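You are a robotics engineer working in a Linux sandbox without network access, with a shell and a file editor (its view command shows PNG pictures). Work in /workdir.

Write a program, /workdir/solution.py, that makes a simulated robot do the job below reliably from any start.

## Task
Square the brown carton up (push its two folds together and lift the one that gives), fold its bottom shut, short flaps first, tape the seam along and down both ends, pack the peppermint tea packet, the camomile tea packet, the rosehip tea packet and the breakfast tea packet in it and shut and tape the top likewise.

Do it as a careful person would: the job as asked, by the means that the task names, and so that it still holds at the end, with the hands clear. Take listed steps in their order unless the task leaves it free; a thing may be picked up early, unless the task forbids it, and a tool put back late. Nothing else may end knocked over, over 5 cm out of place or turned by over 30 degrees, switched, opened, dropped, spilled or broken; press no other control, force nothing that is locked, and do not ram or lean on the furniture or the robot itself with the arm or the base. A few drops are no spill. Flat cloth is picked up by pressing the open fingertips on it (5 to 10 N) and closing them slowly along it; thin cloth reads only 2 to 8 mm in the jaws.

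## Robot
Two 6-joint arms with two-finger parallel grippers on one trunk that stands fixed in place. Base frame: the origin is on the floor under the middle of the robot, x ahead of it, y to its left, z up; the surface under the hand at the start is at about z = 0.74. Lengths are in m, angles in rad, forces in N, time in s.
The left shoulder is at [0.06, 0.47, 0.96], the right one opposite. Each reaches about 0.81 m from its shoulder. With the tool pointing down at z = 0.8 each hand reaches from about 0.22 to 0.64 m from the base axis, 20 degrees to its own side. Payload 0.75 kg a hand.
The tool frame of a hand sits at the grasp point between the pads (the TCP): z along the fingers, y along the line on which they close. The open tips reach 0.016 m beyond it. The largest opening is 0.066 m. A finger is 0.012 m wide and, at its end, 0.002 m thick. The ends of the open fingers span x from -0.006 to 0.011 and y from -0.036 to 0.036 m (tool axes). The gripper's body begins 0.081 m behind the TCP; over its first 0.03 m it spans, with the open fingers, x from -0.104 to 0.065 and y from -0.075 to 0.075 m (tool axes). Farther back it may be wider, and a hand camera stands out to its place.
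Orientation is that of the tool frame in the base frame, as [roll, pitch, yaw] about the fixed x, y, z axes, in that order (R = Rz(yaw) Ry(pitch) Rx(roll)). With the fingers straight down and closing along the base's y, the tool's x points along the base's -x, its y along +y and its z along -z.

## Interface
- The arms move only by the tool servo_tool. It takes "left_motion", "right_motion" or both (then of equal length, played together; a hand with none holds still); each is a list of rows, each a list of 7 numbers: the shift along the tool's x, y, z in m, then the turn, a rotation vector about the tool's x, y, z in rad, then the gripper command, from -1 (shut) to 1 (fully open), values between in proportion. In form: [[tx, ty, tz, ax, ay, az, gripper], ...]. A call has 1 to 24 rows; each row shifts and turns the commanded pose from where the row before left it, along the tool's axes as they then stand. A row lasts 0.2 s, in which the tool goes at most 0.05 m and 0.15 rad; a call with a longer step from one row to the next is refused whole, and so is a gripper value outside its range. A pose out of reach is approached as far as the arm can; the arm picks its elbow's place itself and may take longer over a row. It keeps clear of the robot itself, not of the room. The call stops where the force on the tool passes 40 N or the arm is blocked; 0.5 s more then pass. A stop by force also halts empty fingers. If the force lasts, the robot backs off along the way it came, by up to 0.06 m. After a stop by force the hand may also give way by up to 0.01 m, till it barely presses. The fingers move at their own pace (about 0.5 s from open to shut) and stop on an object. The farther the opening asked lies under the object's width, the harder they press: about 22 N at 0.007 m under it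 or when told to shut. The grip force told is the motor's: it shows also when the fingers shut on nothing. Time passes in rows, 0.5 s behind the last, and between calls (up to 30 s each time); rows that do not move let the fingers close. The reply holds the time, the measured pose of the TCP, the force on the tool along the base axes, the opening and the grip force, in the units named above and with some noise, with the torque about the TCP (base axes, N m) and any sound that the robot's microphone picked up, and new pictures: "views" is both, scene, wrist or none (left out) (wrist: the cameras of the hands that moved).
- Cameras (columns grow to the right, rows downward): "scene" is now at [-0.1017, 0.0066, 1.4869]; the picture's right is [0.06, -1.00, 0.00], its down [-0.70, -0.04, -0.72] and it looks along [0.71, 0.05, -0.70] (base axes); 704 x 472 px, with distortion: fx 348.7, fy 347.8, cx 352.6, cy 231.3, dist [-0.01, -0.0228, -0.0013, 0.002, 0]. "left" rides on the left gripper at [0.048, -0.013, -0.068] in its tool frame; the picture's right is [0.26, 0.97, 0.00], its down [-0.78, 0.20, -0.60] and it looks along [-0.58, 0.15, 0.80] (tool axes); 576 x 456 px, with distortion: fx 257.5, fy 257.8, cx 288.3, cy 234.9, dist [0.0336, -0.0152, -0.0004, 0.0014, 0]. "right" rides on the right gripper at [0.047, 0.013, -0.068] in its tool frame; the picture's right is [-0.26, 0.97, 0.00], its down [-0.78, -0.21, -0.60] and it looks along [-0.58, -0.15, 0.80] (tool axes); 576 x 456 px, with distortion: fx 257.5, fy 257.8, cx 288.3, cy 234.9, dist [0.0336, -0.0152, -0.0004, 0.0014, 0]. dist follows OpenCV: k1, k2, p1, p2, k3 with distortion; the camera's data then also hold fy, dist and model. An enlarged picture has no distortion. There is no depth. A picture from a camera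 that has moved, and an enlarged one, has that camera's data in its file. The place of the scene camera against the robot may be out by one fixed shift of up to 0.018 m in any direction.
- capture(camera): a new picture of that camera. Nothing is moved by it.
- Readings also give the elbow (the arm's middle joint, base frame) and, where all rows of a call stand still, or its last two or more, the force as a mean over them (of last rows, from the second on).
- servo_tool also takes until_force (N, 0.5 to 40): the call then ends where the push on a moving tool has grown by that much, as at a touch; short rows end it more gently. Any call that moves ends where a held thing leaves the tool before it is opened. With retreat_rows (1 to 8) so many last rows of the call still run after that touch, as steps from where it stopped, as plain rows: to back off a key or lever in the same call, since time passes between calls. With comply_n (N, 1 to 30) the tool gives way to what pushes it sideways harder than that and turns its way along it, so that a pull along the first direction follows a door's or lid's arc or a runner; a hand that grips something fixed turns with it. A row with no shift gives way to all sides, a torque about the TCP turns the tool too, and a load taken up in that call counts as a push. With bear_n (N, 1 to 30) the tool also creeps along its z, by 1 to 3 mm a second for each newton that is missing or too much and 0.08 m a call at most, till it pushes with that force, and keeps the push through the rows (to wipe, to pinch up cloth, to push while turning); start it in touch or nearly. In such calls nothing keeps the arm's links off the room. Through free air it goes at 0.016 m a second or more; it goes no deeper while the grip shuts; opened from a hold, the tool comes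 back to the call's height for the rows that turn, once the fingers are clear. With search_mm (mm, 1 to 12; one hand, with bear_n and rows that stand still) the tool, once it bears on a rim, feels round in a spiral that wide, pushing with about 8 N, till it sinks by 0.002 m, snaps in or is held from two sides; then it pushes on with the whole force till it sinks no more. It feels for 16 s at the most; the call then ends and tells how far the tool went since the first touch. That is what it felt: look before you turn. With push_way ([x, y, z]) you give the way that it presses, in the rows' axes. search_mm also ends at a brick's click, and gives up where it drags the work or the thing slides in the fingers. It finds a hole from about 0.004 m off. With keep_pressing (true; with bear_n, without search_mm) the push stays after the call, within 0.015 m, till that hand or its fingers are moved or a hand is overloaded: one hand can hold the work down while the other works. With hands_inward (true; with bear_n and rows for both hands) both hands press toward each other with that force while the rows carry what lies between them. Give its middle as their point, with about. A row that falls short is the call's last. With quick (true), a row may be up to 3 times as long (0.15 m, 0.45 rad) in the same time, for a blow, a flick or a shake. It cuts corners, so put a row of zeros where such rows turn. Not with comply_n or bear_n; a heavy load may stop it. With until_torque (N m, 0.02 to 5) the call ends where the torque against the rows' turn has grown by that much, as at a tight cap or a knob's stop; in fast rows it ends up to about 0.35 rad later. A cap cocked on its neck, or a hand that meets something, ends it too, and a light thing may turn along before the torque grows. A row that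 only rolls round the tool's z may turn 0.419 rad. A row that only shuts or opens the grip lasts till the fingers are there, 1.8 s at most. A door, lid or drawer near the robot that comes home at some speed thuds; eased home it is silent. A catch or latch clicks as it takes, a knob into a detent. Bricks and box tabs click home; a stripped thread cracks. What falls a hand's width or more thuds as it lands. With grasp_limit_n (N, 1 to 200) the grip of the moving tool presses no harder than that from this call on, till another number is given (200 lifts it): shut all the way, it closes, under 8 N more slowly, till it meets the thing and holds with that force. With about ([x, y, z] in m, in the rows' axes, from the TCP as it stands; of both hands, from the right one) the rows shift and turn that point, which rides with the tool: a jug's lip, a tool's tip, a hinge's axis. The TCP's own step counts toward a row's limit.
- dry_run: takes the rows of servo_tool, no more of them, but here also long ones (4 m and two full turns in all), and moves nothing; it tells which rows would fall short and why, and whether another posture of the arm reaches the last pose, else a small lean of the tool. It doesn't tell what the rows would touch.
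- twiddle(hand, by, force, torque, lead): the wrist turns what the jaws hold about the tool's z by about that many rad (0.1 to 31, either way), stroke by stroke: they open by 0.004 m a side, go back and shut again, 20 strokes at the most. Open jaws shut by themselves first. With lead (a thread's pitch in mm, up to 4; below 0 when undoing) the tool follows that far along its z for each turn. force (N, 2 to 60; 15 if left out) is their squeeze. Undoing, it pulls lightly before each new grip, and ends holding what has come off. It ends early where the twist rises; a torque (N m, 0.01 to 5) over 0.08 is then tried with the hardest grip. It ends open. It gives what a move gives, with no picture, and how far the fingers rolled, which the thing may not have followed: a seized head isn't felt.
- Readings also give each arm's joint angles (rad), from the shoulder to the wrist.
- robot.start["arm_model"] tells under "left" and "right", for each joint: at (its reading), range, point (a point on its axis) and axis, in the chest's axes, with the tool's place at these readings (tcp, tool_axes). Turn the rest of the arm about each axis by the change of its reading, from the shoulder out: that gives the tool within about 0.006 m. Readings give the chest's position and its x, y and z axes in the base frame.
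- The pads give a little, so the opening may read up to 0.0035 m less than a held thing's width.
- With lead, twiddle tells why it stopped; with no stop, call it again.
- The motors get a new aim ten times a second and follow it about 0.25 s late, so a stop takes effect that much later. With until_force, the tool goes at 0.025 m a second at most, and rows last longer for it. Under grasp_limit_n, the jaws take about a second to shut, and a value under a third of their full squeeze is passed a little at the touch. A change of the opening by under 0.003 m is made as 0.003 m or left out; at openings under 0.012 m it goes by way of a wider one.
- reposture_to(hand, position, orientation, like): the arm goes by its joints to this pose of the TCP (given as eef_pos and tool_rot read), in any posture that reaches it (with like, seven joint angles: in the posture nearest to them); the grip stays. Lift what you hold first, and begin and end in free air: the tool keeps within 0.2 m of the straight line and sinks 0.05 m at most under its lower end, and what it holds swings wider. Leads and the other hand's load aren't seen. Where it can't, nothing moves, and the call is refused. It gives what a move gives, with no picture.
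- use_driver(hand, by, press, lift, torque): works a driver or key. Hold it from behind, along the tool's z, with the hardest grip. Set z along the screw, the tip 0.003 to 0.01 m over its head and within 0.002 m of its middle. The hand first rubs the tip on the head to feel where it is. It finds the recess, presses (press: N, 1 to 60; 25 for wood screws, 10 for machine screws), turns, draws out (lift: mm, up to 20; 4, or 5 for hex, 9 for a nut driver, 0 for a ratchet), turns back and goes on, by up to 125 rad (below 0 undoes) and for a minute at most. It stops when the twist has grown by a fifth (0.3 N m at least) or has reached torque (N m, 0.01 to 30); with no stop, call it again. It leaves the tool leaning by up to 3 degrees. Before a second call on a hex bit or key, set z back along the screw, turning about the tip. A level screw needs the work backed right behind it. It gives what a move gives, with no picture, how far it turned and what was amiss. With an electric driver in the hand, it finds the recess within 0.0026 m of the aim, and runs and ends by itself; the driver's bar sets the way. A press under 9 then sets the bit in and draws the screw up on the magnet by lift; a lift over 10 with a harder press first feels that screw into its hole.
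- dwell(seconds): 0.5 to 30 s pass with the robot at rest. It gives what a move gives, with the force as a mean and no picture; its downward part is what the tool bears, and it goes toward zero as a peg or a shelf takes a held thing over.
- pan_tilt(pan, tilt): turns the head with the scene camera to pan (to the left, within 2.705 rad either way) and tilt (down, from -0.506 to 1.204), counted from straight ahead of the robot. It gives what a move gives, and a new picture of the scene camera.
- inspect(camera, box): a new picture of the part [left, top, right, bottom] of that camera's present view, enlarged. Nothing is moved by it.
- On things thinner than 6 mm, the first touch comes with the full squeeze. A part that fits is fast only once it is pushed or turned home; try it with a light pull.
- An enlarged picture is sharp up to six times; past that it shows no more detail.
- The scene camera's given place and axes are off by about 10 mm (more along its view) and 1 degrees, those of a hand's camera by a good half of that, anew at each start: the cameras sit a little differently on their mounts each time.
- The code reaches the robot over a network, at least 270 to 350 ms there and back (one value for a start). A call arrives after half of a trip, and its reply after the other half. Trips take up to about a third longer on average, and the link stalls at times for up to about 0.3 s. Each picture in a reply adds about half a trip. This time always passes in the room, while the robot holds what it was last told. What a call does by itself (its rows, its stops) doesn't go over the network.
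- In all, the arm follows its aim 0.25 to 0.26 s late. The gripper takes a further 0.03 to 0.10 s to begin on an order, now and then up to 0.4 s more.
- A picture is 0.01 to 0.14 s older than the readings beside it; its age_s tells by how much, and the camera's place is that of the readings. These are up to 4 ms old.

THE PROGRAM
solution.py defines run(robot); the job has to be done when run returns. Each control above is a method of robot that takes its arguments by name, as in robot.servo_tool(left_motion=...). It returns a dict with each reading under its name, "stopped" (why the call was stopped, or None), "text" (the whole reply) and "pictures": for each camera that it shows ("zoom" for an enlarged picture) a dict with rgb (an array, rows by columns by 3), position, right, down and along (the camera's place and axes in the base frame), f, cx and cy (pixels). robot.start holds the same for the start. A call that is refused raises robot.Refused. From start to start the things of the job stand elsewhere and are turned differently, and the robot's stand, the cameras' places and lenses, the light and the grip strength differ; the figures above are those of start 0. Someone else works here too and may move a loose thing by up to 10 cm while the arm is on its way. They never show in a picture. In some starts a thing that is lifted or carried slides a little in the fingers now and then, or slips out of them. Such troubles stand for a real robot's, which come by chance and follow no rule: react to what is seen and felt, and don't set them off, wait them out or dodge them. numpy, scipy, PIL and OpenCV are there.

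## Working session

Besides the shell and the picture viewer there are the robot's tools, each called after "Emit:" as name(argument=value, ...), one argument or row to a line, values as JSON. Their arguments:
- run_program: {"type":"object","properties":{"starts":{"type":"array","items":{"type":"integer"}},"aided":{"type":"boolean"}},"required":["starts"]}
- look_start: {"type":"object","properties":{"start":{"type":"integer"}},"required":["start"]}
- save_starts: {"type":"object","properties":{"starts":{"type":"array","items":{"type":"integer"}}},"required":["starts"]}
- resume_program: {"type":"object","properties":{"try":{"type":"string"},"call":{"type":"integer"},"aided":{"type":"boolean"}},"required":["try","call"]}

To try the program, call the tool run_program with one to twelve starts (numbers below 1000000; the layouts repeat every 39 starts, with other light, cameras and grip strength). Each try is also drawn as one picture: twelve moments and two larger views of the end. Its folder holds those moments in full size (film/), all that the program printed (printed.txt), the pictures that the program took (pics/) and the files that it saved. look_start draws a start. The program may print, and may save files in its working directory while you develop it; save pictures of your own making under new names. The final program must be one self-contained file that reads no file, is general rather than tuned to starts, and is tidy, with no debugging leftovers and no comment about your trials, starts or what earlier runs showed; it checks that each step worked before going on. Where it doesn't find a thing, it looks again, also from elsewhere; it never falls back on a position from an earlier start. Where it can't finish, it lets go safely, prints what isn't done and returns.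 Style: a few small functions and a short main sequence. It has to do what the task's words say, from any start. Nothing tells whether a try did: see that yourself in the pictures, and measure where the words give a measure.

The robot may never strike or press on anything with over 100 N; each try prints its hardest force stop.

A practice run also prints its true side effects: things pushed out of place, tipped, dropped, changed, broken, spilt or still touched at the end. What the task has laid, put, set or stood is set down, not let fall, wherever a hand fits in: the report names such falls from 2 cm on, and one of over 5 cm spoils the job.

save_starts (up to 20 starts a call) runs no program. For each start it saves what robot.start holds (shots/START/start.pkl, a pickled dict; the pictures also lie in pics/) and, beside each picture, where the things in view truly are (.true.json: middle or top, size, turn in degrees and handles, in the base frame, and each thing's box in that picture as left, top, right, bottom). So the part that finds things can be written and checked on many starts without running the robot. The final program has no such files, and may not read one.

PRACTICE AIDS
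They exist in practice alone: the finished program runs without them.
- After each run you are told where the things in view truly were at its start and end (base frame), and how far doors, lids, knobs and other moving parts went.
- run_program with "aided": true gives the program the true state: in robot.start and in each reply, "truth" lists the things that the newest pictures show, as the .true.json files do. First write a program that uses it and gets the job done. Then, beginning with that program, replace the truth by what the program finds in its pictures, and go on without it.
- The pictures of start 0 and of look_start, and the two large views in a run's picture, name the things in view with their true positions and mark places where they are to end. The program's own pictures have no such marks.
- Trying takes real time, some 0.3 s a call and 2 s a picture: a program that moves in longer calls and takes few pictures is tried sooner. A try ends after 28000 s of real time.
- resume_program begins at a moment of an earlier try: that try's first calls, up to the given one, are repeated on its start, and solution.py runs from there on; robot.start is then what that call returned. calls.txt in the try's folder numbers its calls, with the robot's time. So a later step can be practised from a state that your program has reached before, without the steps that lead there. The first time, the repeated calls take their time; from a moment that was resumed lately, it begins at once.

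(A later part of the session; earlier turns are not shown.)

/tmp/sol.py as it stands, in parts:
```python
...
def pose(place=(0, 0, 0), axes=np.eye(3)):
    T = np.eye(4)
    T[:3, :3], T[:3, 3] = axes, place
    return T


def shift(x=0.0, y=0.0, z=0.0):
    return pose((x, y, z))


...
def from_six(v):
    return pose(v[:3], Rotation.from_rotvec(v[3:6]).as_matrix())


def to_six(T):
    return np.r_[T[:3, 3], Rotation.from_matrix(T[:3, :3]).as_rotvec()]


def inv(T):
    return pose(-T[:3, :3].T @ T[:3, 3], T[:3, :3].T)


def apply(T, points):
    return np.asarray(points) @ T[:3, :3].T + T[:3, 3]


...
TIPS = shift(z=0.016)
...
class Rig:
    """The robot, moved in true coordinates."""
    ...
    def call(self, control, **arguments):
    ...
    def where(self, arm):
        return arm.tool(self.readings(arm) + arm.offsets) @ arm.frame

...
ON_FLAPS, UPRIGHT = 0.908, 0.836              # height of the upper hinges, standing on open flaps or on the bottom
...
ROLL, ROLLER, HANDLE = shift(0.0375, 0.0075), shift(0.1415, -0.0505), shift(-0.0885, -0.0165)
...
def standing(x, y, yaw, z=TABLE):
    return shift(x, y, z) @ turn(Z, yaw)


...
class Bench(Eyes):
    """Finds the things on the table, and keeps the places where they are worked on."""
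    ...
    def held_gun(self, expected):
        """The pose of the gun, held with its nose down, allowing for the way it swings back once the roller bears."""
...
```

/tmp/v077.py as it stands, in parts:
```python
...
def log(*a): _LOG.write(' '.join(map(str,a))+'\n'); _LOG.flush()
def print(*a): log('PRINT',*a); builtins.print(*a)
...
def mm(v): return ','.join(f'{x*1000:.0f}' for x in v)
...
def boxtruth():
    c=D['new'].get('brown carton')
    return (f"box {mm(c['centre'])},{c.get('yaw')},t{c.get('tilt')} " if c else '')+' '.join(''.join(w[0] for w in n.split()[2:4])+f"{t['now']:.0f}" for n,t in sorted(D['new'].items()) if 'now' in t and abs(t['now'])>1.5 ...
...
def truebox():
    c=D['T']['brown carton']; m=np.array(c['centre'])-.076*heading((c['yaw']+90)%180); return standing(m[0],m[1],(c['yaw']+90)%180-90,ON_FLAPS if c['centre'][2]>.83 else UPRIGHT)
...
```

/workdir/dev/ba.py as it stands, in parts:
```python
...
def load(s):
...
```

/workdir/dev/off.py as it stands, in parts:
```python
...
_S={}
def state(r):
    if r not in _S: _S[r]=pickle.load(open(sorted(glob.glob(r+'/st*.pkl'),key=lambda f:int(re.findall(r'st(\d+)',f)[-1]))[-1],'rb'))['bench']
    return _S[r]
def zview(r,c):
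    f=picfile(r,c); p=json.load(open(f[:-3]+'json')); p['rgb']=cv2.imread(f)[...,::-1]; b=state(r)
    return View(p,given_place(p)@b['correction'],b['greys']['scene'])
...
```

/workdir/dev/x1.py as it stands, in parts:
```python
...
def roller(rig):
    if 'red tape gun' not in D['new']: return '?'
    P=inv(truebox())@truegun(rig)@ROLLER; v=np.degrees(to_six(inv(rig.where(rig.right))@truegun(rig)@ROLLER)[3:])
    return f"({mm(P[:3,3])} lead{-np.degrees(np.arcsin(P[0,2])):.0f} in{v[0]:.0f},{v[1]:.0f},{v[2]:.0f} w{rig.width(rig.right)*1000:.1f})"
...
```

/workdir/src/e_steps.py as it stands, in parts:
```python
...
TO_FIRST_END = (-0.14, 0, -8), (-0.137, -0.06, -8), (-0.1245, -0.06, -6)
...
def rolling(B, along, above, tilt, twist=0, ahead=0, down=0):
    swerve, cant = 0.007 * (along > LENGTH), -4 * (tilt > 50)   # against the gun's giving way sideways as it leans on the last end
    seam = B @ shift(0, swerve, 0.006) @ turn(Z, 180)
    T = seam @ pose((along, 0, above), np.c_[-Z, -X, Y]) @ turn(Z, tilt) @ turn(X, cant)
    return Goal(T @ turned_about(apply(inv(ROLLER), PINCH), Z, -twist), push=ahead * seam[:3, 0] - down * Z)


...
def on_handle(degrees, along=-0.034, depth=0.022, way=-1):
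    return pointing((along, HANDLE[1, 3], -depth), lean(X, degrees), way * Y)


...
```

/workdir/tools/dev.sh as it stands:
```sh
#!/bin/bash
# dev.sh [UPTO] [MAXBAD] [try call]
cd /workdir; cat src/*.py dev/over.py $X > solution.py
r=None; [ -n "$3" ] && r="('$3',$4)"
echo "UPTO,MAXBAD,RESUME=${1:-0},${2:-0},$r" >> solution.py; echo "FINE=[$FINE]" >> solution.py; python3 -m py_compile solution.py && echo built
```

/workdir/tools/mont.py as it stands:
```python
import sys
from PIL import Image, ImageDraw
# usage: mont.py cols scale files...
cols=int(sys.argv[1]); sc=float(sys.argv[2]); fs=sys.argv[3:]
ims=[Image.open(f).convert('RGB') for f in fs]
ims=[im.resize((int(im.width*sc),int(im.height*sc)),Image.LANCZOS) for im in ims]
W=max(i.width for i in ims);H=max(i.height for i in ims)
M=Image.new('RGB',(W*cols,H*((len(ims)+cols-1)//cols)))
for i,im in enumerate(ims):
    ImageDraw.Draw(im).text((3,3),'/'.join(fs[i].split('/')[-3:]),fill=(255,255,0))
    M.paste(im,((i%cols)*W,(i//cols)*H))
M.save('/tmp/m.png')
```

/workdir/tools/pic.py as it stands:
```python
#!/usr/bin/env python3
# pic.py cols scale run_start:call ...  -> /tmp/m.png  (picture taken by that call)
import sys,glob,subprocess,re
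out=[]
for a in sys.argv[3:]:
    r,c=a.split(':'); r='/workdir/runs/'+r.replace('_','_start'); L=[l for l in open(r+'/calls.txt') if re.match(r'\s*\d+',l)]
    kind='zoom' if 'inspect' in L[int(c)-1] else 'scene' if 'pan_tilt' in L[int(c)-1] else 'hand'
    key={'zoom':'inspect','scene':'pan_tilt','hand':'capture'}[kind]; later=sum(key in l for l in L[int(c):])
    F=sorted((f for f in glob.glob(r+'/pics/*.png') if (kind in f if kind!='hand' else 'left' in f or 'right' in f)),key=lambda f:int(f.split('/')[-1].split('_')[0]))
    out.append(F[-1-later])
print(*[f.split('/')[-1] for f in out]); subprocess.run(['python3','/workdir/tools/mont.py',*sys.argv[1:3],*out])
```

Emit:
resume_program(
  try="080_start159",
  call=158,
  aided=true,
)

```text
start 159: the program ran to its end; ended at 437 s after 1 calls; force stops 0; side effects: tea carton back bottom is still touched; tea carton front bottom is still touched; picture: runs/081_start159/film.png
truly, at the start (base frame, m): brown carton middle [0.475, -0.07, 0.742], turned -90.0 degrees; peppermint tea packet middle [0.435, 0.124, 0.759], turned 3.0 degrees; brown carton inside top [0.433, -0.07, 0.818], turned -90.0 degrees; camomile tea packet middle [0.302, 0.191, 0.759], turned -92.0 degrees; rosehip tea packet middle [0.354, 0.315, 0.759], turned -22.0 degrees; breakfast tea packet middle [0.511, 0.242, 0.759], turned -30.0 degrees; brown carton left bottom flap middle [0.393, -0.035, 0.748], turned to 0.0 degrees (shut 90.0, open 0.0); brown carton front bottom flap middle [0.389, -0.07, 0.742], turned to 0.0 degrees (shut 90.0, open 0.0); brown carton back bottom flap middle [0.389, -0.22, 0.751], turned to 0.0 degrees (shut 90.0, open 0.0); brown carton left wall middle [0.475, -0.035, 0.748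], turned to 2.0 degrees (shut 90.0, open 0.0); brown carton back wall middle [0.475, -0.22, 0.751], turned to 178.0 degrees (shut 90.0, open 0.0); brown carton left top flap middle [0.557, -0.035, 0.748], turned to 0.0 degrees (shut 90.0, open 0.0); brown carton front top flap middle [0.561, -0.07, 0.742], turned to 0.0 degrees (shut 90.0, open 0.0); brown carton back top flap middle [0.561, -0.22, 0.751], turned to 0.0 degrees (shut 90.0, open 0.0)
truly, at the end (base frame, m): brown carton middle [0.432, -0.061, 0.864], turned 141.0 degrees; peppermint tea packet middle [0.441, 0.395, 0.759], turned -90.0 degrees; brown carton inside top [0.384, -0.122, 0.906], turned 141.0 degrees; camomile tea packet middle [0.302, 0.191, 0.759], turned -92.0 degrees; rosehip tea packet middle [0.354, 0.315, 0.759], turned -22.0 degrees; breakfast tea packet middle [0.511, 0.242, 0.759], turned -30.0 degrees; brown carton right bottom flap middle [0.323, -0.075, 0.908], turned to 89.7 degrees (shut 90.0, open 0.0); brown carton right wall middle [0.294, -0.05, 0.864], turned to 87.4 degrees (shut 90.0, open 0.0); brown carton back bottom flap middle [0.355, -0.148, 0.913], turned to 89.2 degrees (shut 90.0, open 0.0); brown carton front bottom flap middle [0.408, -0.091, 0.914], turned to 87.7 degrees (shut 90.0, open 0.0); brown carton back wall middle [0.331, -0.178, 0.864], turned to 92.6 degrees (shut 90.0, open 0.0); brown carton right top flap middle [0.294, -0.05, 0.782], turned to -0.0 degrees (shut 90.0, open 0.0); brown carton left bottom flap middle [0.44, -0.164, 0.908], turned to 89.6 degrees (shut 90.0, open 0.0); brown carton back top flap middle [0.332, -0.177, 0.778], turned to 1.3 degrees (shut 90.0, open 0.0); brown carton left wall middle [0.469, -0.189, 0.864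], turned to 87.4 degrees (shut 90.0, open 0.0); brown carton left top flap middle [0.466, -0.187, 0.782], turned to 6.2 degrees (shut 90.0, open 0.0)
truly, parts that move: brown carton left bottom flap turns from 90 (shut) to 0 (open) degrees: 0 at the start, 0 to 104.9 on the way, 89.6 at the end; brown carton front bottom flap turns from 90 (shut) to 0 (open) degrees: 0 at the start, -1.5 to 90.7 on the way, 87.7 at the end; brown carton back bottom flap turns from 90 (shut) to 0 (open) degrees: 0 at the start, -1.5 to 90.3 on the way, 89.2 at the end; brown carton left wall turns from 90 (shut) to 0 (open) degrees: 2 at the start, 2 to 135 on the way, 87.4 at the end; brown carton back wall turns from 90 (shut) to 0 (open) degrees: 178 at the start, 45 to 178 on the way, 92.6 at the end; brown carton left top flap turns from 90 (shut) to 0 (open) degrees: 0 at the start, 0 to 18.6 on the way, 6.2 at the end; brown carton front top flap turns from 90 (shut) to 0 (open) degrees: 0 at the start, -1 to 1 on the way, -0.3 at the end; brown carton back top flap turns from 90 (shut) to 0 (open) degrees: 0 at the start, -0.1 to 1.7 on the way, 1.3 at the end
```

Emit:
run_program(
  starts=[159],
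  aided=true,
)

```text
start 159: the program ran to its end; ended at 444 s after 172 calls; force stops 0; side effects: tea carton back bottom is still touched; tape gun is still touched; picture: runs/082_start159/film.png
truly, at the start (base frame, m): brown carton middle [0.475, -0.07, 0.742], turned -90.0 degrees; peppermint tea packet middle [0.435, 0.124, 0.759], turned 3.0 degrees; brown carton inside top [0.433, -0.07, 0.818], turned -90.0 degrees; camomile tea packet middle [0.302, 0.191, 0.759], turned -92.0 degrees; rosehip tea packet middle [0.354, 0.315, 0.759], turned -22.0 degrees; breakfast tea packet middle [0.511, 0.242, 0.759], turned -30.0 degrees; brown carton left bottom flap middle [0.393, -0.035, 0.748], turned to 0.0 degrees (shut 90.0, open 0.0); brown carton front bottom flap middle [0.389, -0.07, 0.742], turned to 0.0 degrees (shut 90.0, open 0.0); brown carton back bottom flap middle [0.389, -0.22, 0.751], turned to 0.0 degrees (shut 90.0, open 0.0); brown carton left wall middle [0.475, -0.035, 0.748], turned to 2.0 degrees (shut 90.0, open 0.0); brown carton back wall middle [0.475, -0.22, 0.751], turned to 178.0 degrees (shut 90.0, open 0.0); brown carton left top flap middle [0.557, -0.035, 0.748], turned to 0.0 degrees (shut 90.0, open 0.0); brown carton front top flap middle [0.561, -0.07, 0.742], turned to 0.0 degrees (shut 90.0, open 0.0); brown carton back top flap middle [0.561, -0.22, 0.751], turned to 0.0 degrees (shut 90.0, open 0.0)
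truly, at the end (base frame, m): brown carton middle [0.432, -0.058, 0.864], turned 142.0 degrees; peppermint tea packet middle [0.442, 0.388, 0.759], turned 90.0 degrees; brown carton inside top [0.384, -0.118, 0.906], turned 142.0 degrees; camomile tea packet middle [0.302, 0.191, 0.759], turned -92.0 degrees; rosehip tea packet middle [0.354, 0.315, 0.759], turned -22.0 degrees; breakfast tea packet middle [0.511, 0.242, 0.759], turned -30.0 degrees; brown carton right bottom flap middle [0.323, -0.071, 0.908], turned to 90.0 degrees (shut 90.0, open 0.0); brown carton right wall middle [0.294, -0.047, 0.864], turned to 87.4 degrees (shut 90.0, open 0.0); red tape gun middle [0.426, -0.151, 1.073], turned -37.0 degrees; brown carton back bottom flap middle [0.355, -0.144, 0.912], turned to 90.3 degrees (shut 90.0, open 0.0); brown carton front bottom flap middle [0.408, -0.088, 0.912], turned to 90.3 degrees (shut 90.0, open 0.0); brown carton back wall middle [0.331, -0.174, 0.864], turned to 92.6 degrees (shut 90.0, open 0.0); brown carton right top flap middle [0.294, -0.046, 0.781], turned to -0.0 degrees (shut 90.0, open 0.0); brown carton left bottom flap middle [0.44, -0.16, 0.908], turned to 90.0 degrees (shut 90.0, open 0.0); brown carton back top flap middle [0.332, -0.173, 0.778], turned to 1.7 degrees (shut 90.0, open 0.0); brown carton left wall middle [0.469, -0.185, 0.864], turned to 87.4 degrees (shut 90.0, open 0.0)
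truly, parts that move: brown carton left bottom flap turns from 90 (shut) to 0 (open) degrees: 0 at the start, 0 to 105.3 on the way, 90 at the end; brown carton front bottom flap turns from 90 (shut) to 0 (open) degrees: 0 at the start, -1.5 to 90.7 on the way, 90.3 at the end; brown carton back bottom flap turns from 90 (shut) to 0 (open) degrees: 0 at the start, -1.5 to 90.3 on the way, 90.3 at the end; brown carton left wall turns from 90 (shut) to 0 (open) degrees: 2 at the start, 2 to 135 on the way, 87.4 at the end; brown carton back wall turns from 90 (shut) to 0 (open) degrees: 178 at the start, 45 to 178 on the way, 92.6 at the end; brown carton left top flap turns from 90 (shut) to 0 (open) degrees: 0 at the start, 0 to 0 on the way, 0 at the end; brown carton front top flap turns from 90 (shut) to 0 (open) degrees: 0 at the start, -0.6 to 2 on the way, 0 at the end; brown carton back top flap turns from 90 (shut) to 0 (open) degrees: 0 at the start, 0 to 1.7 on the way, 1.7 at the end
lay ready: the peppermint tea has been moved
```

```bash
cd /workdir; ls runs | tail -2; cut -c1-400 runs/081_start159/log.txt; sed -n '/see gun/,$p' runs/082_start159/log.txt | tail -32 | cut -c1-220
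```

```text
081_start159
082_start159
t: 435.2
left_eef_pos: [0.3179, -0.0718, 0.9278]
left_tool_rot: [-2.049, -0.011, 3.018]
left_contact_force: [-1.3, 2.0, 2.7]
left_moment: [-0.03, -0.07, 0.05]
left_width: 0.0
left_gripper_force: 25.8
left_joint angles: [0.916, 0.559, 0.0, 1.587, 1.497, 0.681, -0.325]
left_elbow: [0.188, 0.304, 1.183]
right_eef_pos: [0.5526, -0.392, 1.1903]
right_tool_rot: [1.583, -0.515, 2.143]
right_contact_force: [1.0, -0.5, 0.3]
right_moment: [-0.01, 0.06, -0.06]
right_width: 0.0
right_gripper_force: 26.1
right_joint angles: [-0.096, -0.079, 0.0, 1.892, 1.848, 0.707, 0.148]
right_elbow: [0.0949, -0.4729, 1.2639]
right joints allow a turn about the tool's z of: [2.793, -3.142]
chest position: [-0.0, -0.0, 0.9602]
chest axes: [[1.0, 0.0, 0.0001], [0.0, 1.0, 0.0], [-0.0001, 0.0, 1.0]]
head pan, tilt: [-0.119, 0.85]
heard: thud
stopped in row 19 (right hand): the held thing left the tool; the commanded pose is now the measured one
stopped in row 19 (right hand): the held thing left the tool; the commanded pose is now the measured one
[{'name': 'brown carton', 'centre': [0.432, -0.061, 0.864], 'size': [0.22, 0.096, 0.004], 'yaw': 141.0, 'tilt': 90, 'foot_top_z': [0.816, 0.912]}]
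[129] see carton  384,-117,-38 (40, 0, 40, 0)  box 433,-57,864,142.0,t90 bw93 lb38 lw87
[130] see carton  383,-117,-38 (40, 0, 40, 0)  box 433,-57,864,142.0,t90 bw93 lb38 lw87
[131] TAPE seam True 27 37 37 40 36 58 196 172 14 67 44 32
[131] TAPE near False 12 2 1
[132] see carton  384,-117,-38 (40, 0, 40, 0)  box 433,-57,864,142.0,t90 bw93 lb38 lw87
[136] L1228/1206 r:372,-154,896 e=2,-3,0 w=66 F=0,-0,5 l:330,-77,910 e=-1,-1,2 w=0 F=-0,-3,5 | box 433,-57,864,142.0,t90 bw93 lb103 lw87 rb92 rw87
[137] L1228/1208 r:361,-146,890 e=2,-4,-3 w=66 F=5,2,5 | box 433,-57,864,141.0,t90 bb2 bw92 lb105 lw88 rb94 rw88
[138] L1228/1209 l:248,-11,1041 e=0,-1,-2 w=0 F=1,-6,-0 
[140] L1230 l:313,-81,929 e=-2,0,1 w=0 F=-4,6,5 | box 433,-57,864,141.0,t90 bb2 bw93 fb77 lb105 lw87 rb94 rw87
[142] L1231 l:336,-41,914 e=4,3,-1 w=0 F=2,1,10 | box 433,-57,864,141.0,t90 bb2 bw93 fb91 lb105 lw87 rb93 rw87
[143] L1233 r:315,-198,1043 e=-1,-0,0 w=66 F=4,4,1 | box 432,-58,864,141.0,t90 bw93 fb90 lb90 lw87 rb90 rw87
[148] L1234 r:435,-132,914 e=0,1,0 w=0 F=-3,-1,12 | box 433,-57,864,141.0,t90 bb88 bw93 fb90 lb90 lw87 rb90 rw87
[149] L1236 l:313,-83,914 e=-1,0,0 w=0 F=-0,2,14 | box 433,-57,864,141.0,t90 bb90 bw93 fb90 lb90 lw87 rb90 rw87
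[150] L1237 r:380,-202,1001 e=-0,-0,-1 w=0 F=4,3,1 | box 432,-58,864,141.0,t90 bb90 bw93 fb89 lb90 lw87 rb90 rw87
[153] L1381/1364 l:313,-84,914 e=-1,-1,0 w=0 F=-1,1,13 
[154] see carton  380,-117,-38 (90, 90, 90, 90)  box 432,-58,864,141.0,t90 bb90 bw93 fb89 lb90 lw87 rb90 rw87
[155] see gun  527,-480,10  true 529,-481,10.0 
[159] L1381/1366/1335/934/918 r:495,-503,772 e=-1,-0,-0 w=43 F=-4,-0,3 | bb90 bw93 fb89 lb90 lw87
[161] L1381/1366/1335/934/918 r:496,-502,747 e=-0,0,0 w=43 F=-3,-0,3 
[164] L1381/1366/1335/934/920 r:497,-502,748 e=1,0,1 w=22 F=-3,0,2 
[165] L1381/1366/1335/937 r:496,-501,835 e=0,1,-2 w=22 F=4,-1,-9 
[168] held gun -4,-0,4 [-0.  -0.7  0. ] ('true c', '-0,2,-4', 'h', '-0,2,-4')
   [170] >> ['heard: rip']
[170] L1381/1373/1280/1272 r:463,-182,879 e=-3,3,0 w=23 F=5,-3,-8 | box 432,-58,864,142.0,t90 bb90 bw93 fb89 lb90 rb90 rw87
ROLLED (-0.1245, -0.04, -4, 5.0, 4.5, -1) (123,-0,-37 t-5 w23.4)R
   [171] >> ['heard: rip']
[171] L1381/1373/1281/1272 r:481,-195,938 e=1,0,-4 w=22 F=1,0,-7 | box 431,-58,864,142.0,t90 bb90 bt2 bw93 fb89 lb90 rb90 rw87
ROLLED (-0.13, 0.028, 0, 1) (130,3,27 t-0 w21.8)R
   [172] >> ['heard: rip, rip']
[172] L1381/1374/1272 r:401,-134,926 e=-3,2,0 w=22 F=5,3,5 | box 432,-58,864,142.0,t90 bb90 bt2 bw93 fb90 lb90 rb90 rw87
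ROLLED (-0.03, 0.012, 10, 0, 1.5, 7) (26,-1,17 t10 w21.8)RR
END 172
```

```bash
cd /workdir && python3 tools/pic.py 2 1 080_159:149 082_159:168 080_159:150 082_159:169; sed -n 163,172p runs/082_start159/calls.txt | tr '\n' ';'; ls runs/081_start159/film; grep -h "held gun" runs/07[5-9]*/log.txt | awk '{print $4}' | cut -d, -f1 | sort -n | uniq -c | tr '\n' ';'
```

```text
180_zoom.png 200_zoom.png 181_zoom.png 201_zoom.png
163 416.1 s servo_tool;164 417.7 s servo_tool;165 419.5 s servo_tool;166 425.2 s servo_tool;167 428.7 s servo_tool;168 429.1 s inspect;169 429.8 s inspect;170 435.6 s servo_tool;171 439.3 s servo_tool;172 443.9 s servo_tool;00_0s.png
01_23s.png
02_47s.png
03_93s.png
04_112s.png
05_150s.png
06_179s.png
07_222s.png
08_263s.png
09_329s.png
10_386s.png
11_437s.png
      1 -10;      1 -9;      6 -8;      9 -7;     12 -6;     27 -5;     29 -4;     29 -3;     20 -2;      5 -1;      2 -0;      1 1;
```

View /tmp/m.png

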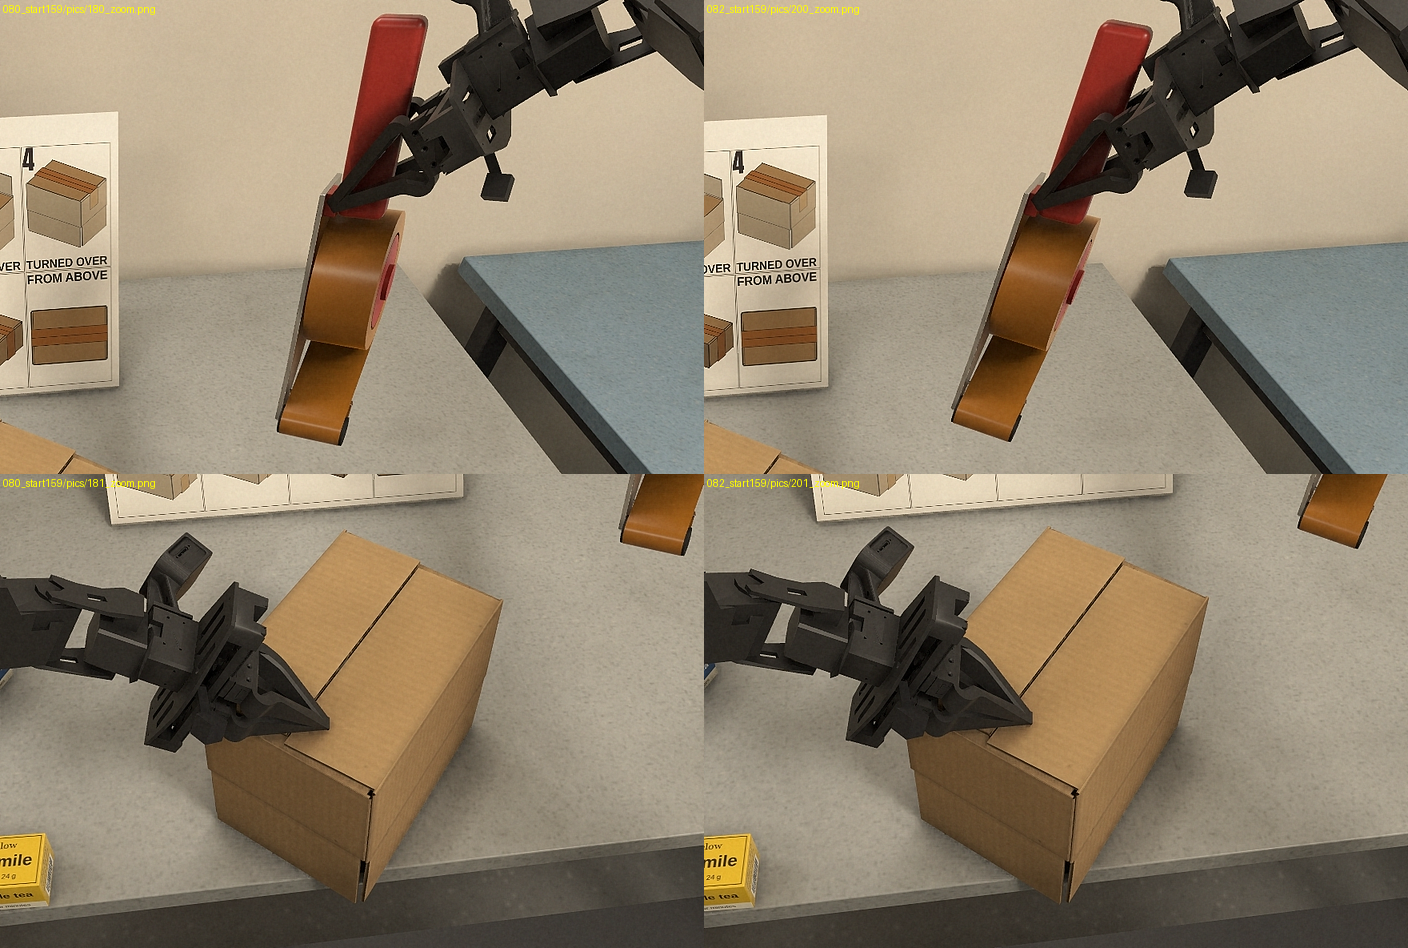

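View /workdir/runs/081_start159/film.png

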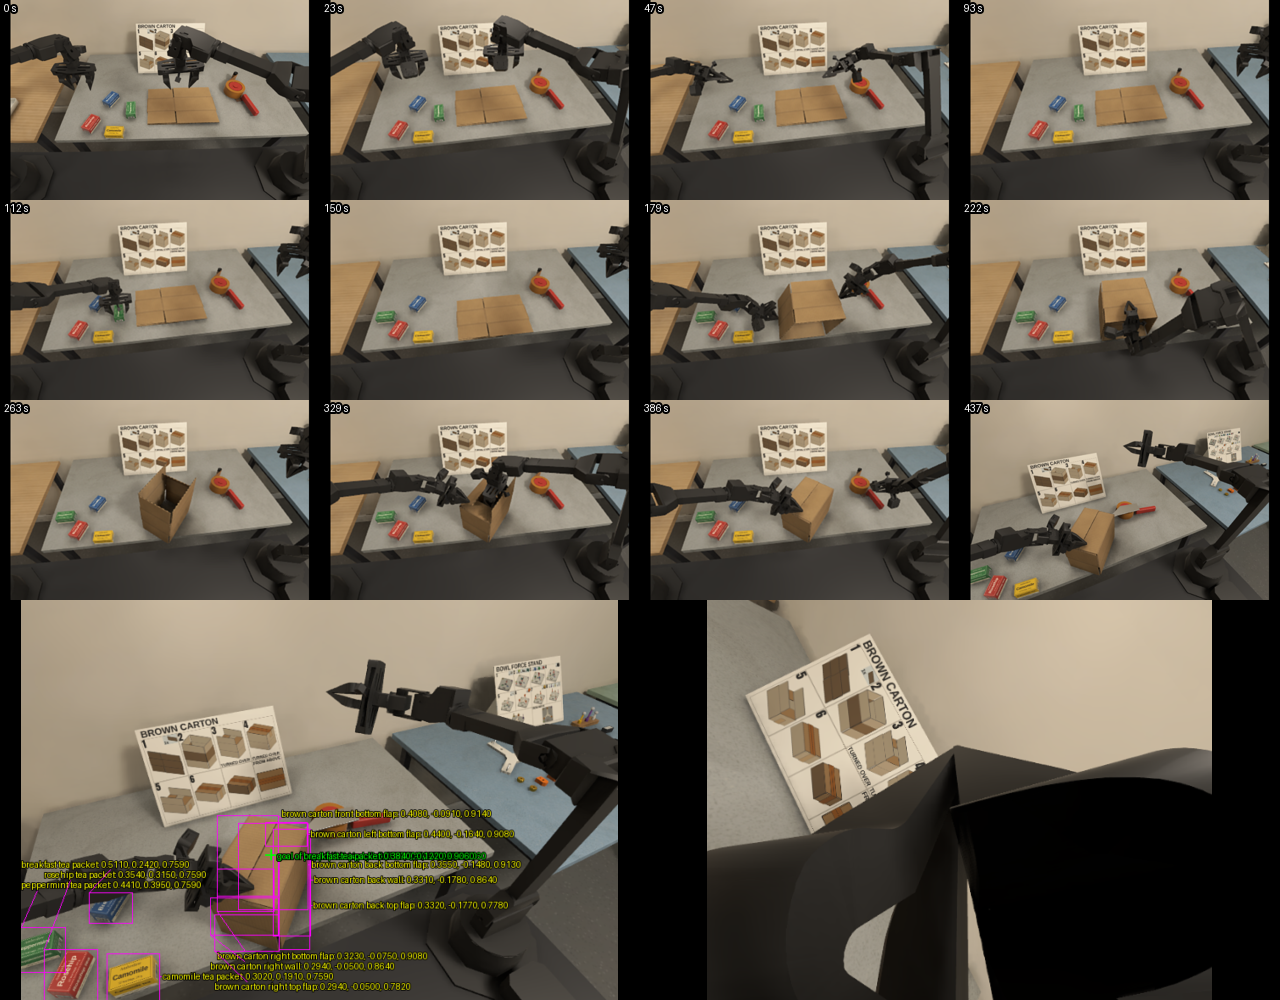

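```bash
cd /workdir; cat dev/off.py | head -40; ls runs/082_start159/*.pkl; sed -n 1,135p src/c_vision.py
```

```text
import os,glob,re,json,pickle,sys
os.chdir('/workdir'); exec(''.join(open(f).read() for f in sorted(glob.glob('src/*.py'))))
np.set_printoptions(precision=2,suppress=True,linewidth=200)
def picfile(r,c):
    L=open(r+'/calls.txt').read().strip().split('\n'); assert 'inspect' in L[c-1],L[c-1]
    F=sorted(glob.glob(r+'/pics/*zoom.png'),key=lambda f:int(f.split('/')[-1].split('_')[0])); return F[-1-sum('inspect' in l for l in L[c:])]
_S={}
def state(r):
    if r not in _S: _S[r]=pickle.load(open(sorted(glob.glob(r+'/st*.pkl'),key=lambda f:int(re.findall(r'st(\d+)',f)[-1]))[-1],'rb'))['bench']
    return _S[r]
def zview(r,c):
    f=picfile(r,c); p=json.load(open(f[:-3]+'json')); p['rgb']=cv2.imread(f)[...,::-1]; b=state(r)
    return View(p,given_place(p)@b['correction'],b['greys']['scene'])
def full(r): return pickle.load(open(sorted(glob.glob(r+'/st*.pkl'),key=lambda f:int(re.findall(r'st(\d+)',f)[-1]))[-1],'rb'))
def hview(r,c):
    L=open(r+'/calls.txt').read().strip().split('\n'); c=min((i+1 for i,l in enumerate(L) if 'capture' in l),key=lambda i:abs(i-c))
    F=sorted(glob.glob(r+'/pics/*left.png')+glob.glob(r+'/pics/*right.png'),key=lambda f:int(f.split('/')[-1].split('_')[0])); f=F[-1-sum('capture' in l for l in L[c:])]
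    p=json.load(open(f[:-3]+'json')); p['rgb']=cv2.imread(f)[...,::-1]; st=full(r); k=int('right' in f); a=Arm('x',1); a.__dict__.update(st['arms'][k]); n=Arm('x',a.side); n.frame=np.eye(4)
    q=max(n.postures(given_place(p)@inv(st['bench']['mounts'][k])),key=lambda q:q[4])
    return View(p,a.tool(q+a.offsets)@a.mount,st['bench']['greys'][a.name])
def insides(pat):
    for r in sorted(glob.glob(f'runs/{pat}')):
        for l in open(r+'/log.txt'):
            if m:=re.search(r'see carton +(-?\d+),(-?\d+),(-?\d+)',l): B=standing(int(m[1])/1e3,int(m[2])/1e3,int(m[3]),UPRIGHT)
            if m:=re.match(r'\[(\d+)\] inside (\w+) tea True',l): yield r,int(m[1]),m[2],B
runs/082_start159/st0.pkl
runs/082_start159/st102.pkl
runs/082_start159/st114.pkl
runs/082_start159/st120.pkl
runs/082_start159/st128.pkl
runs/082_start159/st21.pkl
runs/082_start159/st24.pkl
runs/082_start159/st77.pkl
# ---------------------------------------------------------------- cameras

HEAD = dict(pan=-0.12, tilt=0.85)
OVERLOOK = np.array([0.7, -0.2, 1.2, 0.0, 1.2, 0.0])
CELL = 0.00125
GRID = np.stack(np.broadcast_arrays(np.arange(0.15, 0.9, CELL), np.arange(-0.9, 0.6, CELL)[:, None], TABLE), -1)
COLOURS = {  # hue, its tolerance, least and greatest saturation
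    "card": (31, 8, 0.22, 0.6), "tape": (29, 9, 0.58, 1), "red": (3, 11, 0.2, 1), "any": (0, 181, 0.27, 1),
    "yellow": (51, 11, 0.3, 1), "green": (130, 30, 0.11, 1), "blue": (217, 14, 0.2, 1)}

# A thing as found: the variant and figures of its shape, its middle, points in its colour, and bare points around it.
Sighting = namedtuple("Sighting", "variant figures middle marks margin")


def given_place(picture):
    return pose(picture["position"], Rotation.from_matrix(np.c_[picture["right"], picture["down"], picture["along"]]).as_matrix())


def hits(camera, rays, height=TABLE):
    """Where rays, given in a camera's axes, meet a level plane."""
    rays = rays @ camera[:3, :3].T
    return camera[:3, 3] + rays * (height - camera[2, 3]) / rays[..., 2:]


def grown(mask, pixels):
    return cv2.dilate(mask.astype(np.uint8), np.ones((2 * pixels + 1, 2 * pixels + 1))) > 0


class View:
    """A picture with its camera's true place, its colours balanced on the table's grey."""

    def __init__(self, picture, place, grey):
        self.place, self.rgb = place, (picture["rgb"] / grey).astype(np.float32)
        self.lens = np.array([[picture["f"], 0, picture["cx"]], [0, picture.get("fy", picture["f"]), picture["cy"]], [0, 0, 1]])
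        self.distortion = np.array(picture.get("dist", np.zeros(5)), float)
        self.hue, self.saturation, self.value = cv2.split(cv2.cvtColor(cv2.GaussianBlur(self.rgb, (0, 0), 0.7), cv2.COLOR_RGB2HSV))
        self.plain = (self.saturation < 0.2) & (self.value > 0.55)

    def pixels(self, points):
        x, y, z = np.moveaxis(apply(inv(self.place), points), -1, 0)
        x, y = x / np.maximum(z, 0.004), y / np.maximum(z, 0.004)
        (k1, k2, p1, p2, _), r2 = self.distortion, np.minimum(x * x + y * y, 2.5)
        swell = 1 + k1 * r2 + k2 * r2 * r2 + 2 * (p1 * y + p2 * x)
        return np.stack([x * swell + p2 * r2, y * swell + p1 * r2], -1) * self.lens.diagonal()[:2] + self.lens[:2, 2]

    def from_above(self, image):
        return cv2.remap(image.astype(np.float32), self.pixels(GRID).astype(np.float32), None, cv2.INTER_LINEAR)

    def coloured(self, *colours):
        return np.any([(np.abs((self.hue - hue + 180) % 360 - 180) < tolerance) & (self.saturation > least) & (self.saturation <= most)
                       for hue, tolerance, least, most in map(COLOURS.get, colours)], axis=0) & (self.value > 0.2)

    def rays(self, pixels):
        rays = cv2.undistortPoints(np.array(pixels, float).reshape(-1, 1, 2), self.lens, self.distortion)[:, 0]
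        return np.c_[rays, np.ones(len(rays))]

    def share(self, mask, points):
        """The share of the points that fall on a mask."""
        return cv2.remap(mask.astype(np.float32), self.pixels(points)[None].astype(np.float32), None, cv2.INTER_NEAREST).mean()

    def taken_from(self, other, mask):
        """A mask of another picture as it lies in this one, for things about a metre off."""
        points = apply(self.place, self.rays(np.indices(self.plain.shape[::-1]).T)).reshape(*self.plain.shape, 3)
        return cv2.remap(mask.astype(np.uint8), other.pixels(points).astype(np.float32), None, cv2.INTER_NEAREST)

    def patch(self, colour, height, allowed, least):
        """The place and filled outline of the largest patch of a colour, of at least that area, at an allowed place."""
        mask = cv2.morphologyEx(self.coloured(colour).astype(np.uint8), cv2.MORPH_CLOSE, np.ones((3, 3)))
        outlines, _ = cv2.findContours(cv2.medianBlur(mask, 3), cv2.RETR_EXTERNAL, cv2.CHAIN_APPROX_NONE)
        for outline in sorted(outlines, key=cv2.contourArea, reverse=True)[:20]:
            filled = cv2.drawContours(0 * mask, [outline], 0, 1, cv2.FILLED)
            place, hull = hits(self.place, self.rays(cv2.findNonZero(filled).mean(0))[0], height), cv2.convexHull(outline)
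            depth = apply(inv(self.place), place)[2]
            if depth > 0 and allowed(place) and cv2.contourArea(hull) * (depth / self.lens[0, 0]) ** 2 > least:
                return place, cv2.fillConvexPoly(filled, hull, 1) > 0
        raise Trouble(f"nothing {colour} is in sight")

    def outline(self, solids):
        mask = np.zeros(self.plain.shape, np.uint8)
        for points in solids:
            cv2.fillConvexPoly(mask, cv2.convexHull((self.pixels(points) * 16).astype(np.int32)), 1, shift=4)
        return mask

    def fit(self, mask, shape, guesses, steps, variants=(None,)):
        """The variant and the figures with which a shape covers most of the mask and least of the bare background."""
        votes = cv2.GaussianBlur(np.where(mask, mask, -0.05 - 0.95 * self.plain).astype(np.float32), (0, 0), 1.5)

        def cost(figures, variant):
            outline = self.outline(shape(variant, *figures))
            return -cv2.mean(votes, outline)[0] * cv2.countNonZero(outline)

        def improved(figures, variant, size):
            simplex = figures + size * np.vstack([np.zeros(len(steps)), np.diag(steps)])
            return minimize(cost, figures, (variant,), "Nelder-Mead", bounds=(figures + abs(size) * np.outer((-4, 4), steps)).T,
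                            options=dict(initial_simplex=simplex, maxfev=25 * len(steps))).x

        def best(guesses, count):
            return sorted(product(guesses, variants), key=lambda start: cost(*start))[:count]

        starts = sorted((best([guess], 1)[0] for guess in guesses), key=lambda start: cost(*start))[:12]
        for size, kept in ((1, 5), (-0.5, 3), (0.2, 1)):
            starts = best([improved(*start, size) for start in starts], kept)
        return starts[0][::-1]

    def sight(self, mask, shape, *search):
        """Fit a shape, and see that it agrees with the picture and lies within it."""
        variant, figures = self.fit(mask, shape, *search)
        solids, mask = shape(variant, *figures), mask > 0
        inside, middle = self.outline(solids) > 0, np.vstack(solids).min(0) / 2 + np.vstack(solids).max(0) / 2
        marks, margin = inside & ~grown(~mask | self.plain, 1), grown(inside, 20) & ~grown(inside | self.coloured("any"), 3)
        require(marks.any() and margin.any() and inside.sum() == inside[1:-1, 1:-1].sum() and mask[inside].mean() > 0.45
                and (self.plain & ~mask)[inside].mean() < 0.13 and mask[grown(inside, 8) & ~grown(inside, 3)].mean() < 0.33,
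                "a thing does not show in its shape")
        return Sighting(variant, figures, middle, *(self.points(region, middle) for region in (marks, margin)))

    def points(self, region, place):
        """Points that show in a region of the picture, as far away as a place."""
        pixels = np.argwhere(region)[::1 + region.sum() // 2000, ::-1]
        return apply(self.place, self.rays(pixels) * apply(inv(self.place), place)[2])


class Eyes:
    """The three cameras."""

    def __init__(self, rig):
        self.rig, self.scene, self.table = rig, rig.reply["pictures"]["scene"], None
        self.greys = {name: np.full(3, 128.0) for name in ("scene", "left", "right")}
        self.mounts = [inv(arm.nominal(rig.readings(arm))) @ given_place(rig.reply["pictures"][arm.name]) for arm in rig.arms]
        self.assume(np.zeros(42))

    def assume(self, errors):
        """Take on errors: of the scene camera's place and, for each arm, of its joints, camera and shoulder."""
        self.correction = from_six(errors[:6])
        for arm, mount, (offsets, camera, shoulder) in zip(self.rig.arms, self.mounts, errors[6:].reshape(2, 3, 6)):
            arm.joints, arm.offsets = arm.joints - arm.offsets + offsets, offsets.copy()
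```

```bash
cd /workdir && cat > /tmp/hg.py <<'E'
exec(open('/workdir/dev/off.py').read())
_S['runs/080_start159']=state('runs/082_start159')
for r,c in (('runs/080_start159',149),('runs/082_start159',168)):
    v=zview(r,c); B=standing(.380,-.117,-38,ON_FLAPS)
    for jit in range(4):
        rng=np.random.default_rng(jit)
        e=shift(-0.03,-0.15,0.02)@rolling(B,*TO_FIRST_END[0]).pose@inv(ROLLER)@from_six(np.r_[rng.normal(0,.002,3),rng.normal(0,.005,3)]*(jit>0))
        b=Bench.__new__(Bench); b.zoom=lambda *a:v
        W=b.held_gun(e); s=to_six(inv(e)@W); print(r,s[:3]*1000,np.degrees(s[3:]),'roller',to_six(inv(e@ROLLER)@W@ROLLER)[:3]*1000)
E
python3 /tmp/hg.py; python3 - <<'E'
import glob,re
R=[]
for f in sorted(glob.glob('/workdir/runs/07[6-9]*/log.txt')):
    L=open(f).read().split('\n')
    for i,l in enumerate(L):
        if m:=re.search(r'held gun (\S+) \[\s*\S+\s+(\S+)',l):
            nx=next((x for x in L[i:] if x.startswith('ROLLED')),'')
            R.append((float(m[2]),f[14:26],l[l.index('held'):].replace("'",''),nx[28:]))
for r in sorted(R)[:14]: print(*r[1:])
print(len(R))
E
```

```text
runs/080_start159 [-7.52  0.    2.19] [-0.   -8.56  0.  ] roller [-9.1   0.   23.24]
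runs/080_start159 [-8.28 -0.    0.72] [-0.   -8.82  0.  ] roller [-9.96 -0.   22.43]
runs/080_start159 [-8.19  0.    2.25] [ 0.   -9.09  0.  ] roller [-9.97  0.   24.6 ]
runs/080_start159 [-12.58   0.     1.98] [-0.   -8.32 -0.  ] roller [-14.07  -0.    22.44]
runs/082_start159 [-5.36  0.    5.05] [-0.   -0.53  0.  ] roller [-5.36  0.    6.36]
runs/082_start159 [-5.71 -0.    3.63] [-0.   -0.74  0.  ] roller [-5.72  0.    5.45]
runs/082_start159 [-6.15  0.    4.98] [-0.   -1.06  0.  ] roller [-6.17  0.    7.6 ]
runs/082_start159 [-10.87   0.     4.71] [ 0.   -0.33  0.  ] roller [-10.88   0.     5.54]
079_start150 held gun -5,0,-1 [  0.  -10.4  -0. ] (true c, 3,-1,18, h, 3,-1,18) (125,-6,25 t-1 w21.8)RR
076_start132 held gun -8,0,-3 [ -0.  -10.1  -0. ] (true c, 1,0,6, h, 0,-1,7) (131,-1,26 t-0 w21.8)RRR
079_start150 held gun -5,0,-1 [ -0. -10.  -0.] (true c, 3,-1,17, h, 2,-1,17) (130,1,27 t-0 w21.8)RRR
078_start132 held gun -8,0,-3 [ 0.  -9.7 -0. ] (true c, 0,-0,6, h, 1,-1,6) (129,-6,26 lead-1 in-0,1,1 w21.8)RR
078_start132 held gun -10,0,-2 [ 0.  -9.6  0. ] (true c, 0,-0,5, h, 0,-1,6) (129,-3,25 lead-0 in-0,1,1 w21.8)RR
079_start152 held gun -6,-0,-1 [ 0.  -9.3  0. ] (true c, 3,-2,16, h, 3,-2,16) (126,-3,27 t-0 w21.8)RR
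076_start132 held gun -8,0,-2 [ 0.  -9.2 -0. ] (true c, 1,-0,5, h, 1,-1,5) (128,-6,28 t-0 w21.8)RR
078_start132 held gun -8,-0,-1 [-0.  -9.2 -0. ] (true c, -0,-0,5, h, -0,-1,6) (130,-4,25 lead-1 in-0,2,1 w21.8)RR
079_start157 held gun -4,0,1 [ 0.  -9.2  0. ] (true c, 0,0,9, h, 1,-1,10) (133,2,27 t0 w21.8)RRR
078_start144 held gun -5,-0,1 [-0.  -8.2  0. ] (true c, -0,2,3, h, 0,0,4) (128,3,25 lead-2 in-1,3,1 w21.8)RR
079_start153 held gun -7,-0,-0 [-0.  -8.2 -0. ] (true c, -0,2,1, h, -0,2,1) (130,2,27 t-0 w21.8)RRR
078_start132 held gun -7,0,-1 [-0.  -8.1  0. ] (true c, 1,-0,4, h, 1,-0,4) (128,-2,25 lead-0 in-0,2,2 w21.8)RR
078_start132 held gun -7,0,0 [-0.  -8.1 -0. ] (true c, -0,-0,4, h, 0,-1,4) (129,3,25 lead-1 in-1,3,2 w21.8)RR
076_start129 held gun -7,0,-2 [-0.  -7.9  0. ] (true c, -1,6,9, h, -1,5,9) (131,-1,25 t-1 w21.9)RRR
113
```

```bash
cd /workdir && cat > dev/x3.py <<'E'
def run(robot):
    log(*[l for l in robot.start['text'].split('\n') if not l.startswith(('left_','chest','head','right joints'))])
    robot.start['pictures']=pickle.load(open('/workdir/shots/0/start.pkl','rb'))['pictures']
    rig=Rig(robot); st=pickle.load(open('/workdir/runs/082_start159/st128.pkl','rb'))
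    for arm,d in zip(rig.arms,st['arms']): arm.__dict__.update(d)
    arm=rig.right; arm.frame=TIPS@inv(on_handle(49,-0.038,0.019))@ROLLER
    rig.call('pan_tilt',pan=-.3,tilt=.7); rig.call('inspect',camera='scene',box=[180,110,520,338]); rig.call('capture',camera='right')
    D['new']=D['T']; t=D['T'].get('red tape gun'); log(t,boxtruth())
    W=rig.where(arm)@inv(ROLLER)
    log('in hand',mm(apply(inv(W),t['centre'])),mm(apply(inv(W),t['handles'][0])-(-.0935,-.0165,0)),'true roller',roller(rig),'nominal',mm((inv(truebox())@rig.where(arm))[:3,3]))
E
X=dev/x3.py tools/dev.sh 0 9
```

```text
built
```

Emit:
resume_program(
  try="080_start159",
  call=151,
  aided=true,
)

```text
start 159: the program ran to its end; ended at 415 s after 3 calls; force stops 0; side effects: tea carton back bottom is still touched; tape gun is still touched; tea carton front bottom is still touched; picture: runs/083_start159/film.png
truly, at the start (base frame, m): brown carton middle [0.475, -0.07, 0.742], turned -90.0 degrees; peppermint tea packet middle [0.435, 0.124, 0.759], turned 3.0 degrees; brown carton inside top [0.433, -0.07, 0.818], turned -90.0 degrees; camomile tea packet middle [0.302, 0.191, 0.759], turned -92.0 degrees; rosehip tea packet middle [0.354, 0.315, 0.759], turned -22.0 degrees; breakfast tea packet middle [0.511, 0.242, 0.759], turned -30.0 degrees; brown carton left bottom flap middle [0.393, -0.035, 0.748], turned to 0.0 degrees (shut 90.0, open 0.0); brown carton front bottom flap middle [0.389, -0.07, 0.742], turned to 0.0 degrees (shut 90.0, open 0.0); brown carton back bottom flap middle [0.389, -0.22, 0.751], turned to 0.0 degrees (shut 90.0, open 0.0); brown carton left wall middle [0.475, -0.035, 0.748], turned to 2.0 degrees (shut 90.0, open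 0.0); brown carton back wall middle [0.475, -0.22, 0.751], turned to 178.0 degrees (shut 90.0, open 0.0); brown carton left top flap middle [0.557, -0.035, 0.748], turned to 0.0 degrees (shut 90.0, open 0.0); brown carton front top flap middle [0.561, -0.07, 0.742], turned to 0.0 degrees (shut 90.0, open 0.0); brown carton back top flap middle [0.561, -0.22, 0.751], turned to 0.0 degrees (shut 90.0, open 0.0)
truly, at the end (base frame, m): brown carton middle [0.432, -0.061, 0.864], turned 141.0 degrees; peppermint tea packet middle [0.441, 0.395, 0.759], turned -90.0 degrees; brown carton inside top [0.384, -0.122, 0.906], turned 141.0 degrees; camomile tea packet middle [0.302, 0.191, 0.759], turned -92.0 degrees; rosehip tea packet middle [0.354, 0.315, 0.759], turned -22.0 degrees; breakfast tea packet middle [0.511, 0.242, 0.759], turned -30.0 degrees; brown carton right bottom flap middle [0.323, -0.075, 0.908], turned to 90.0 degrees (shut 90.0, open 0.0); brown carton right wall middle [0.294, -0.05, 0.864], turned to 87.4 degrees (shut 90.0, open 0.0); brown carton back bottom flap middle [0.355, -0.148, 0.912], turned to 90.3 degrees (shut 90.0, open 0.0); brown carton front bottom flap middle [0.408, -0.091, 0.913], turned to 88.7 degrees (shut 90.0, open 0.0); brown carton back wall middle [0.331, -0.178, 0.864], turned to 92.6 degrees (shut 90.0, open 0.0); brown carton right top flap middle [0.294, -0.05, 0.781], turned to -0.0 degrees (shut 90.0, open 0.0); brown carton left bottom flap middle [0.44, -0.164, 0.908], turned to 90.0 degrees (shut 90.0, open 0.0); red tape gun middle [0.512, -0.235, 0.898], turned 162.0 degrees; brown carton back top flap middle [0.332, -0.177, 0.778], turned to 1.4 degrees (shut 90.0, open 0.0); brown carton left wall middle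 [0.469, -0.189, 0.864], turned to 87.4 degrees (shut 90.0, open 0.0)
truly, parts that move: brown carton left bottom flap turns from 90 (shut) to 0 (open) degrees: 0 at the start, 0 to 104.9 on the way, 90 at the end; brown carton front bottom flap turns from 90 (shut) to 0 (open) degrees: 0 at the start, -1.5 to 90.7 on the way, 88.7 at the end; brown carton back bottom flap turns from 90 (shut) to 0 (open) degrees: 0 at the start, -1.5 to 90.3 on the way, 90.3 at the end; brown carton left wall turns from 90 (shut) to 0 (open) degrees: 2 at the start, 2 to 135 on the way, 87.4 at the end; brown carton back wall turns from 90 (shut) to 0 (open) degrees: 178 at the start, 45 to 178 on the way, 92.6 at the end; brown carton left top flap turns from 90 (shut) to 0 (open) degrees: 0 at the start, 0 to 13.2 on the way, 13.2 at the end; brown carton front top flap turns from 90 (shut) to 0 (open) degrees: 0 at the start, -1 to 1 on the way, -0.3 at the end; brown carton back top flap turns from 90 (shut) to 0 (open) degrees: 0 at the start, -0.1 to 1.7 on the way, 1.4 at the end
```

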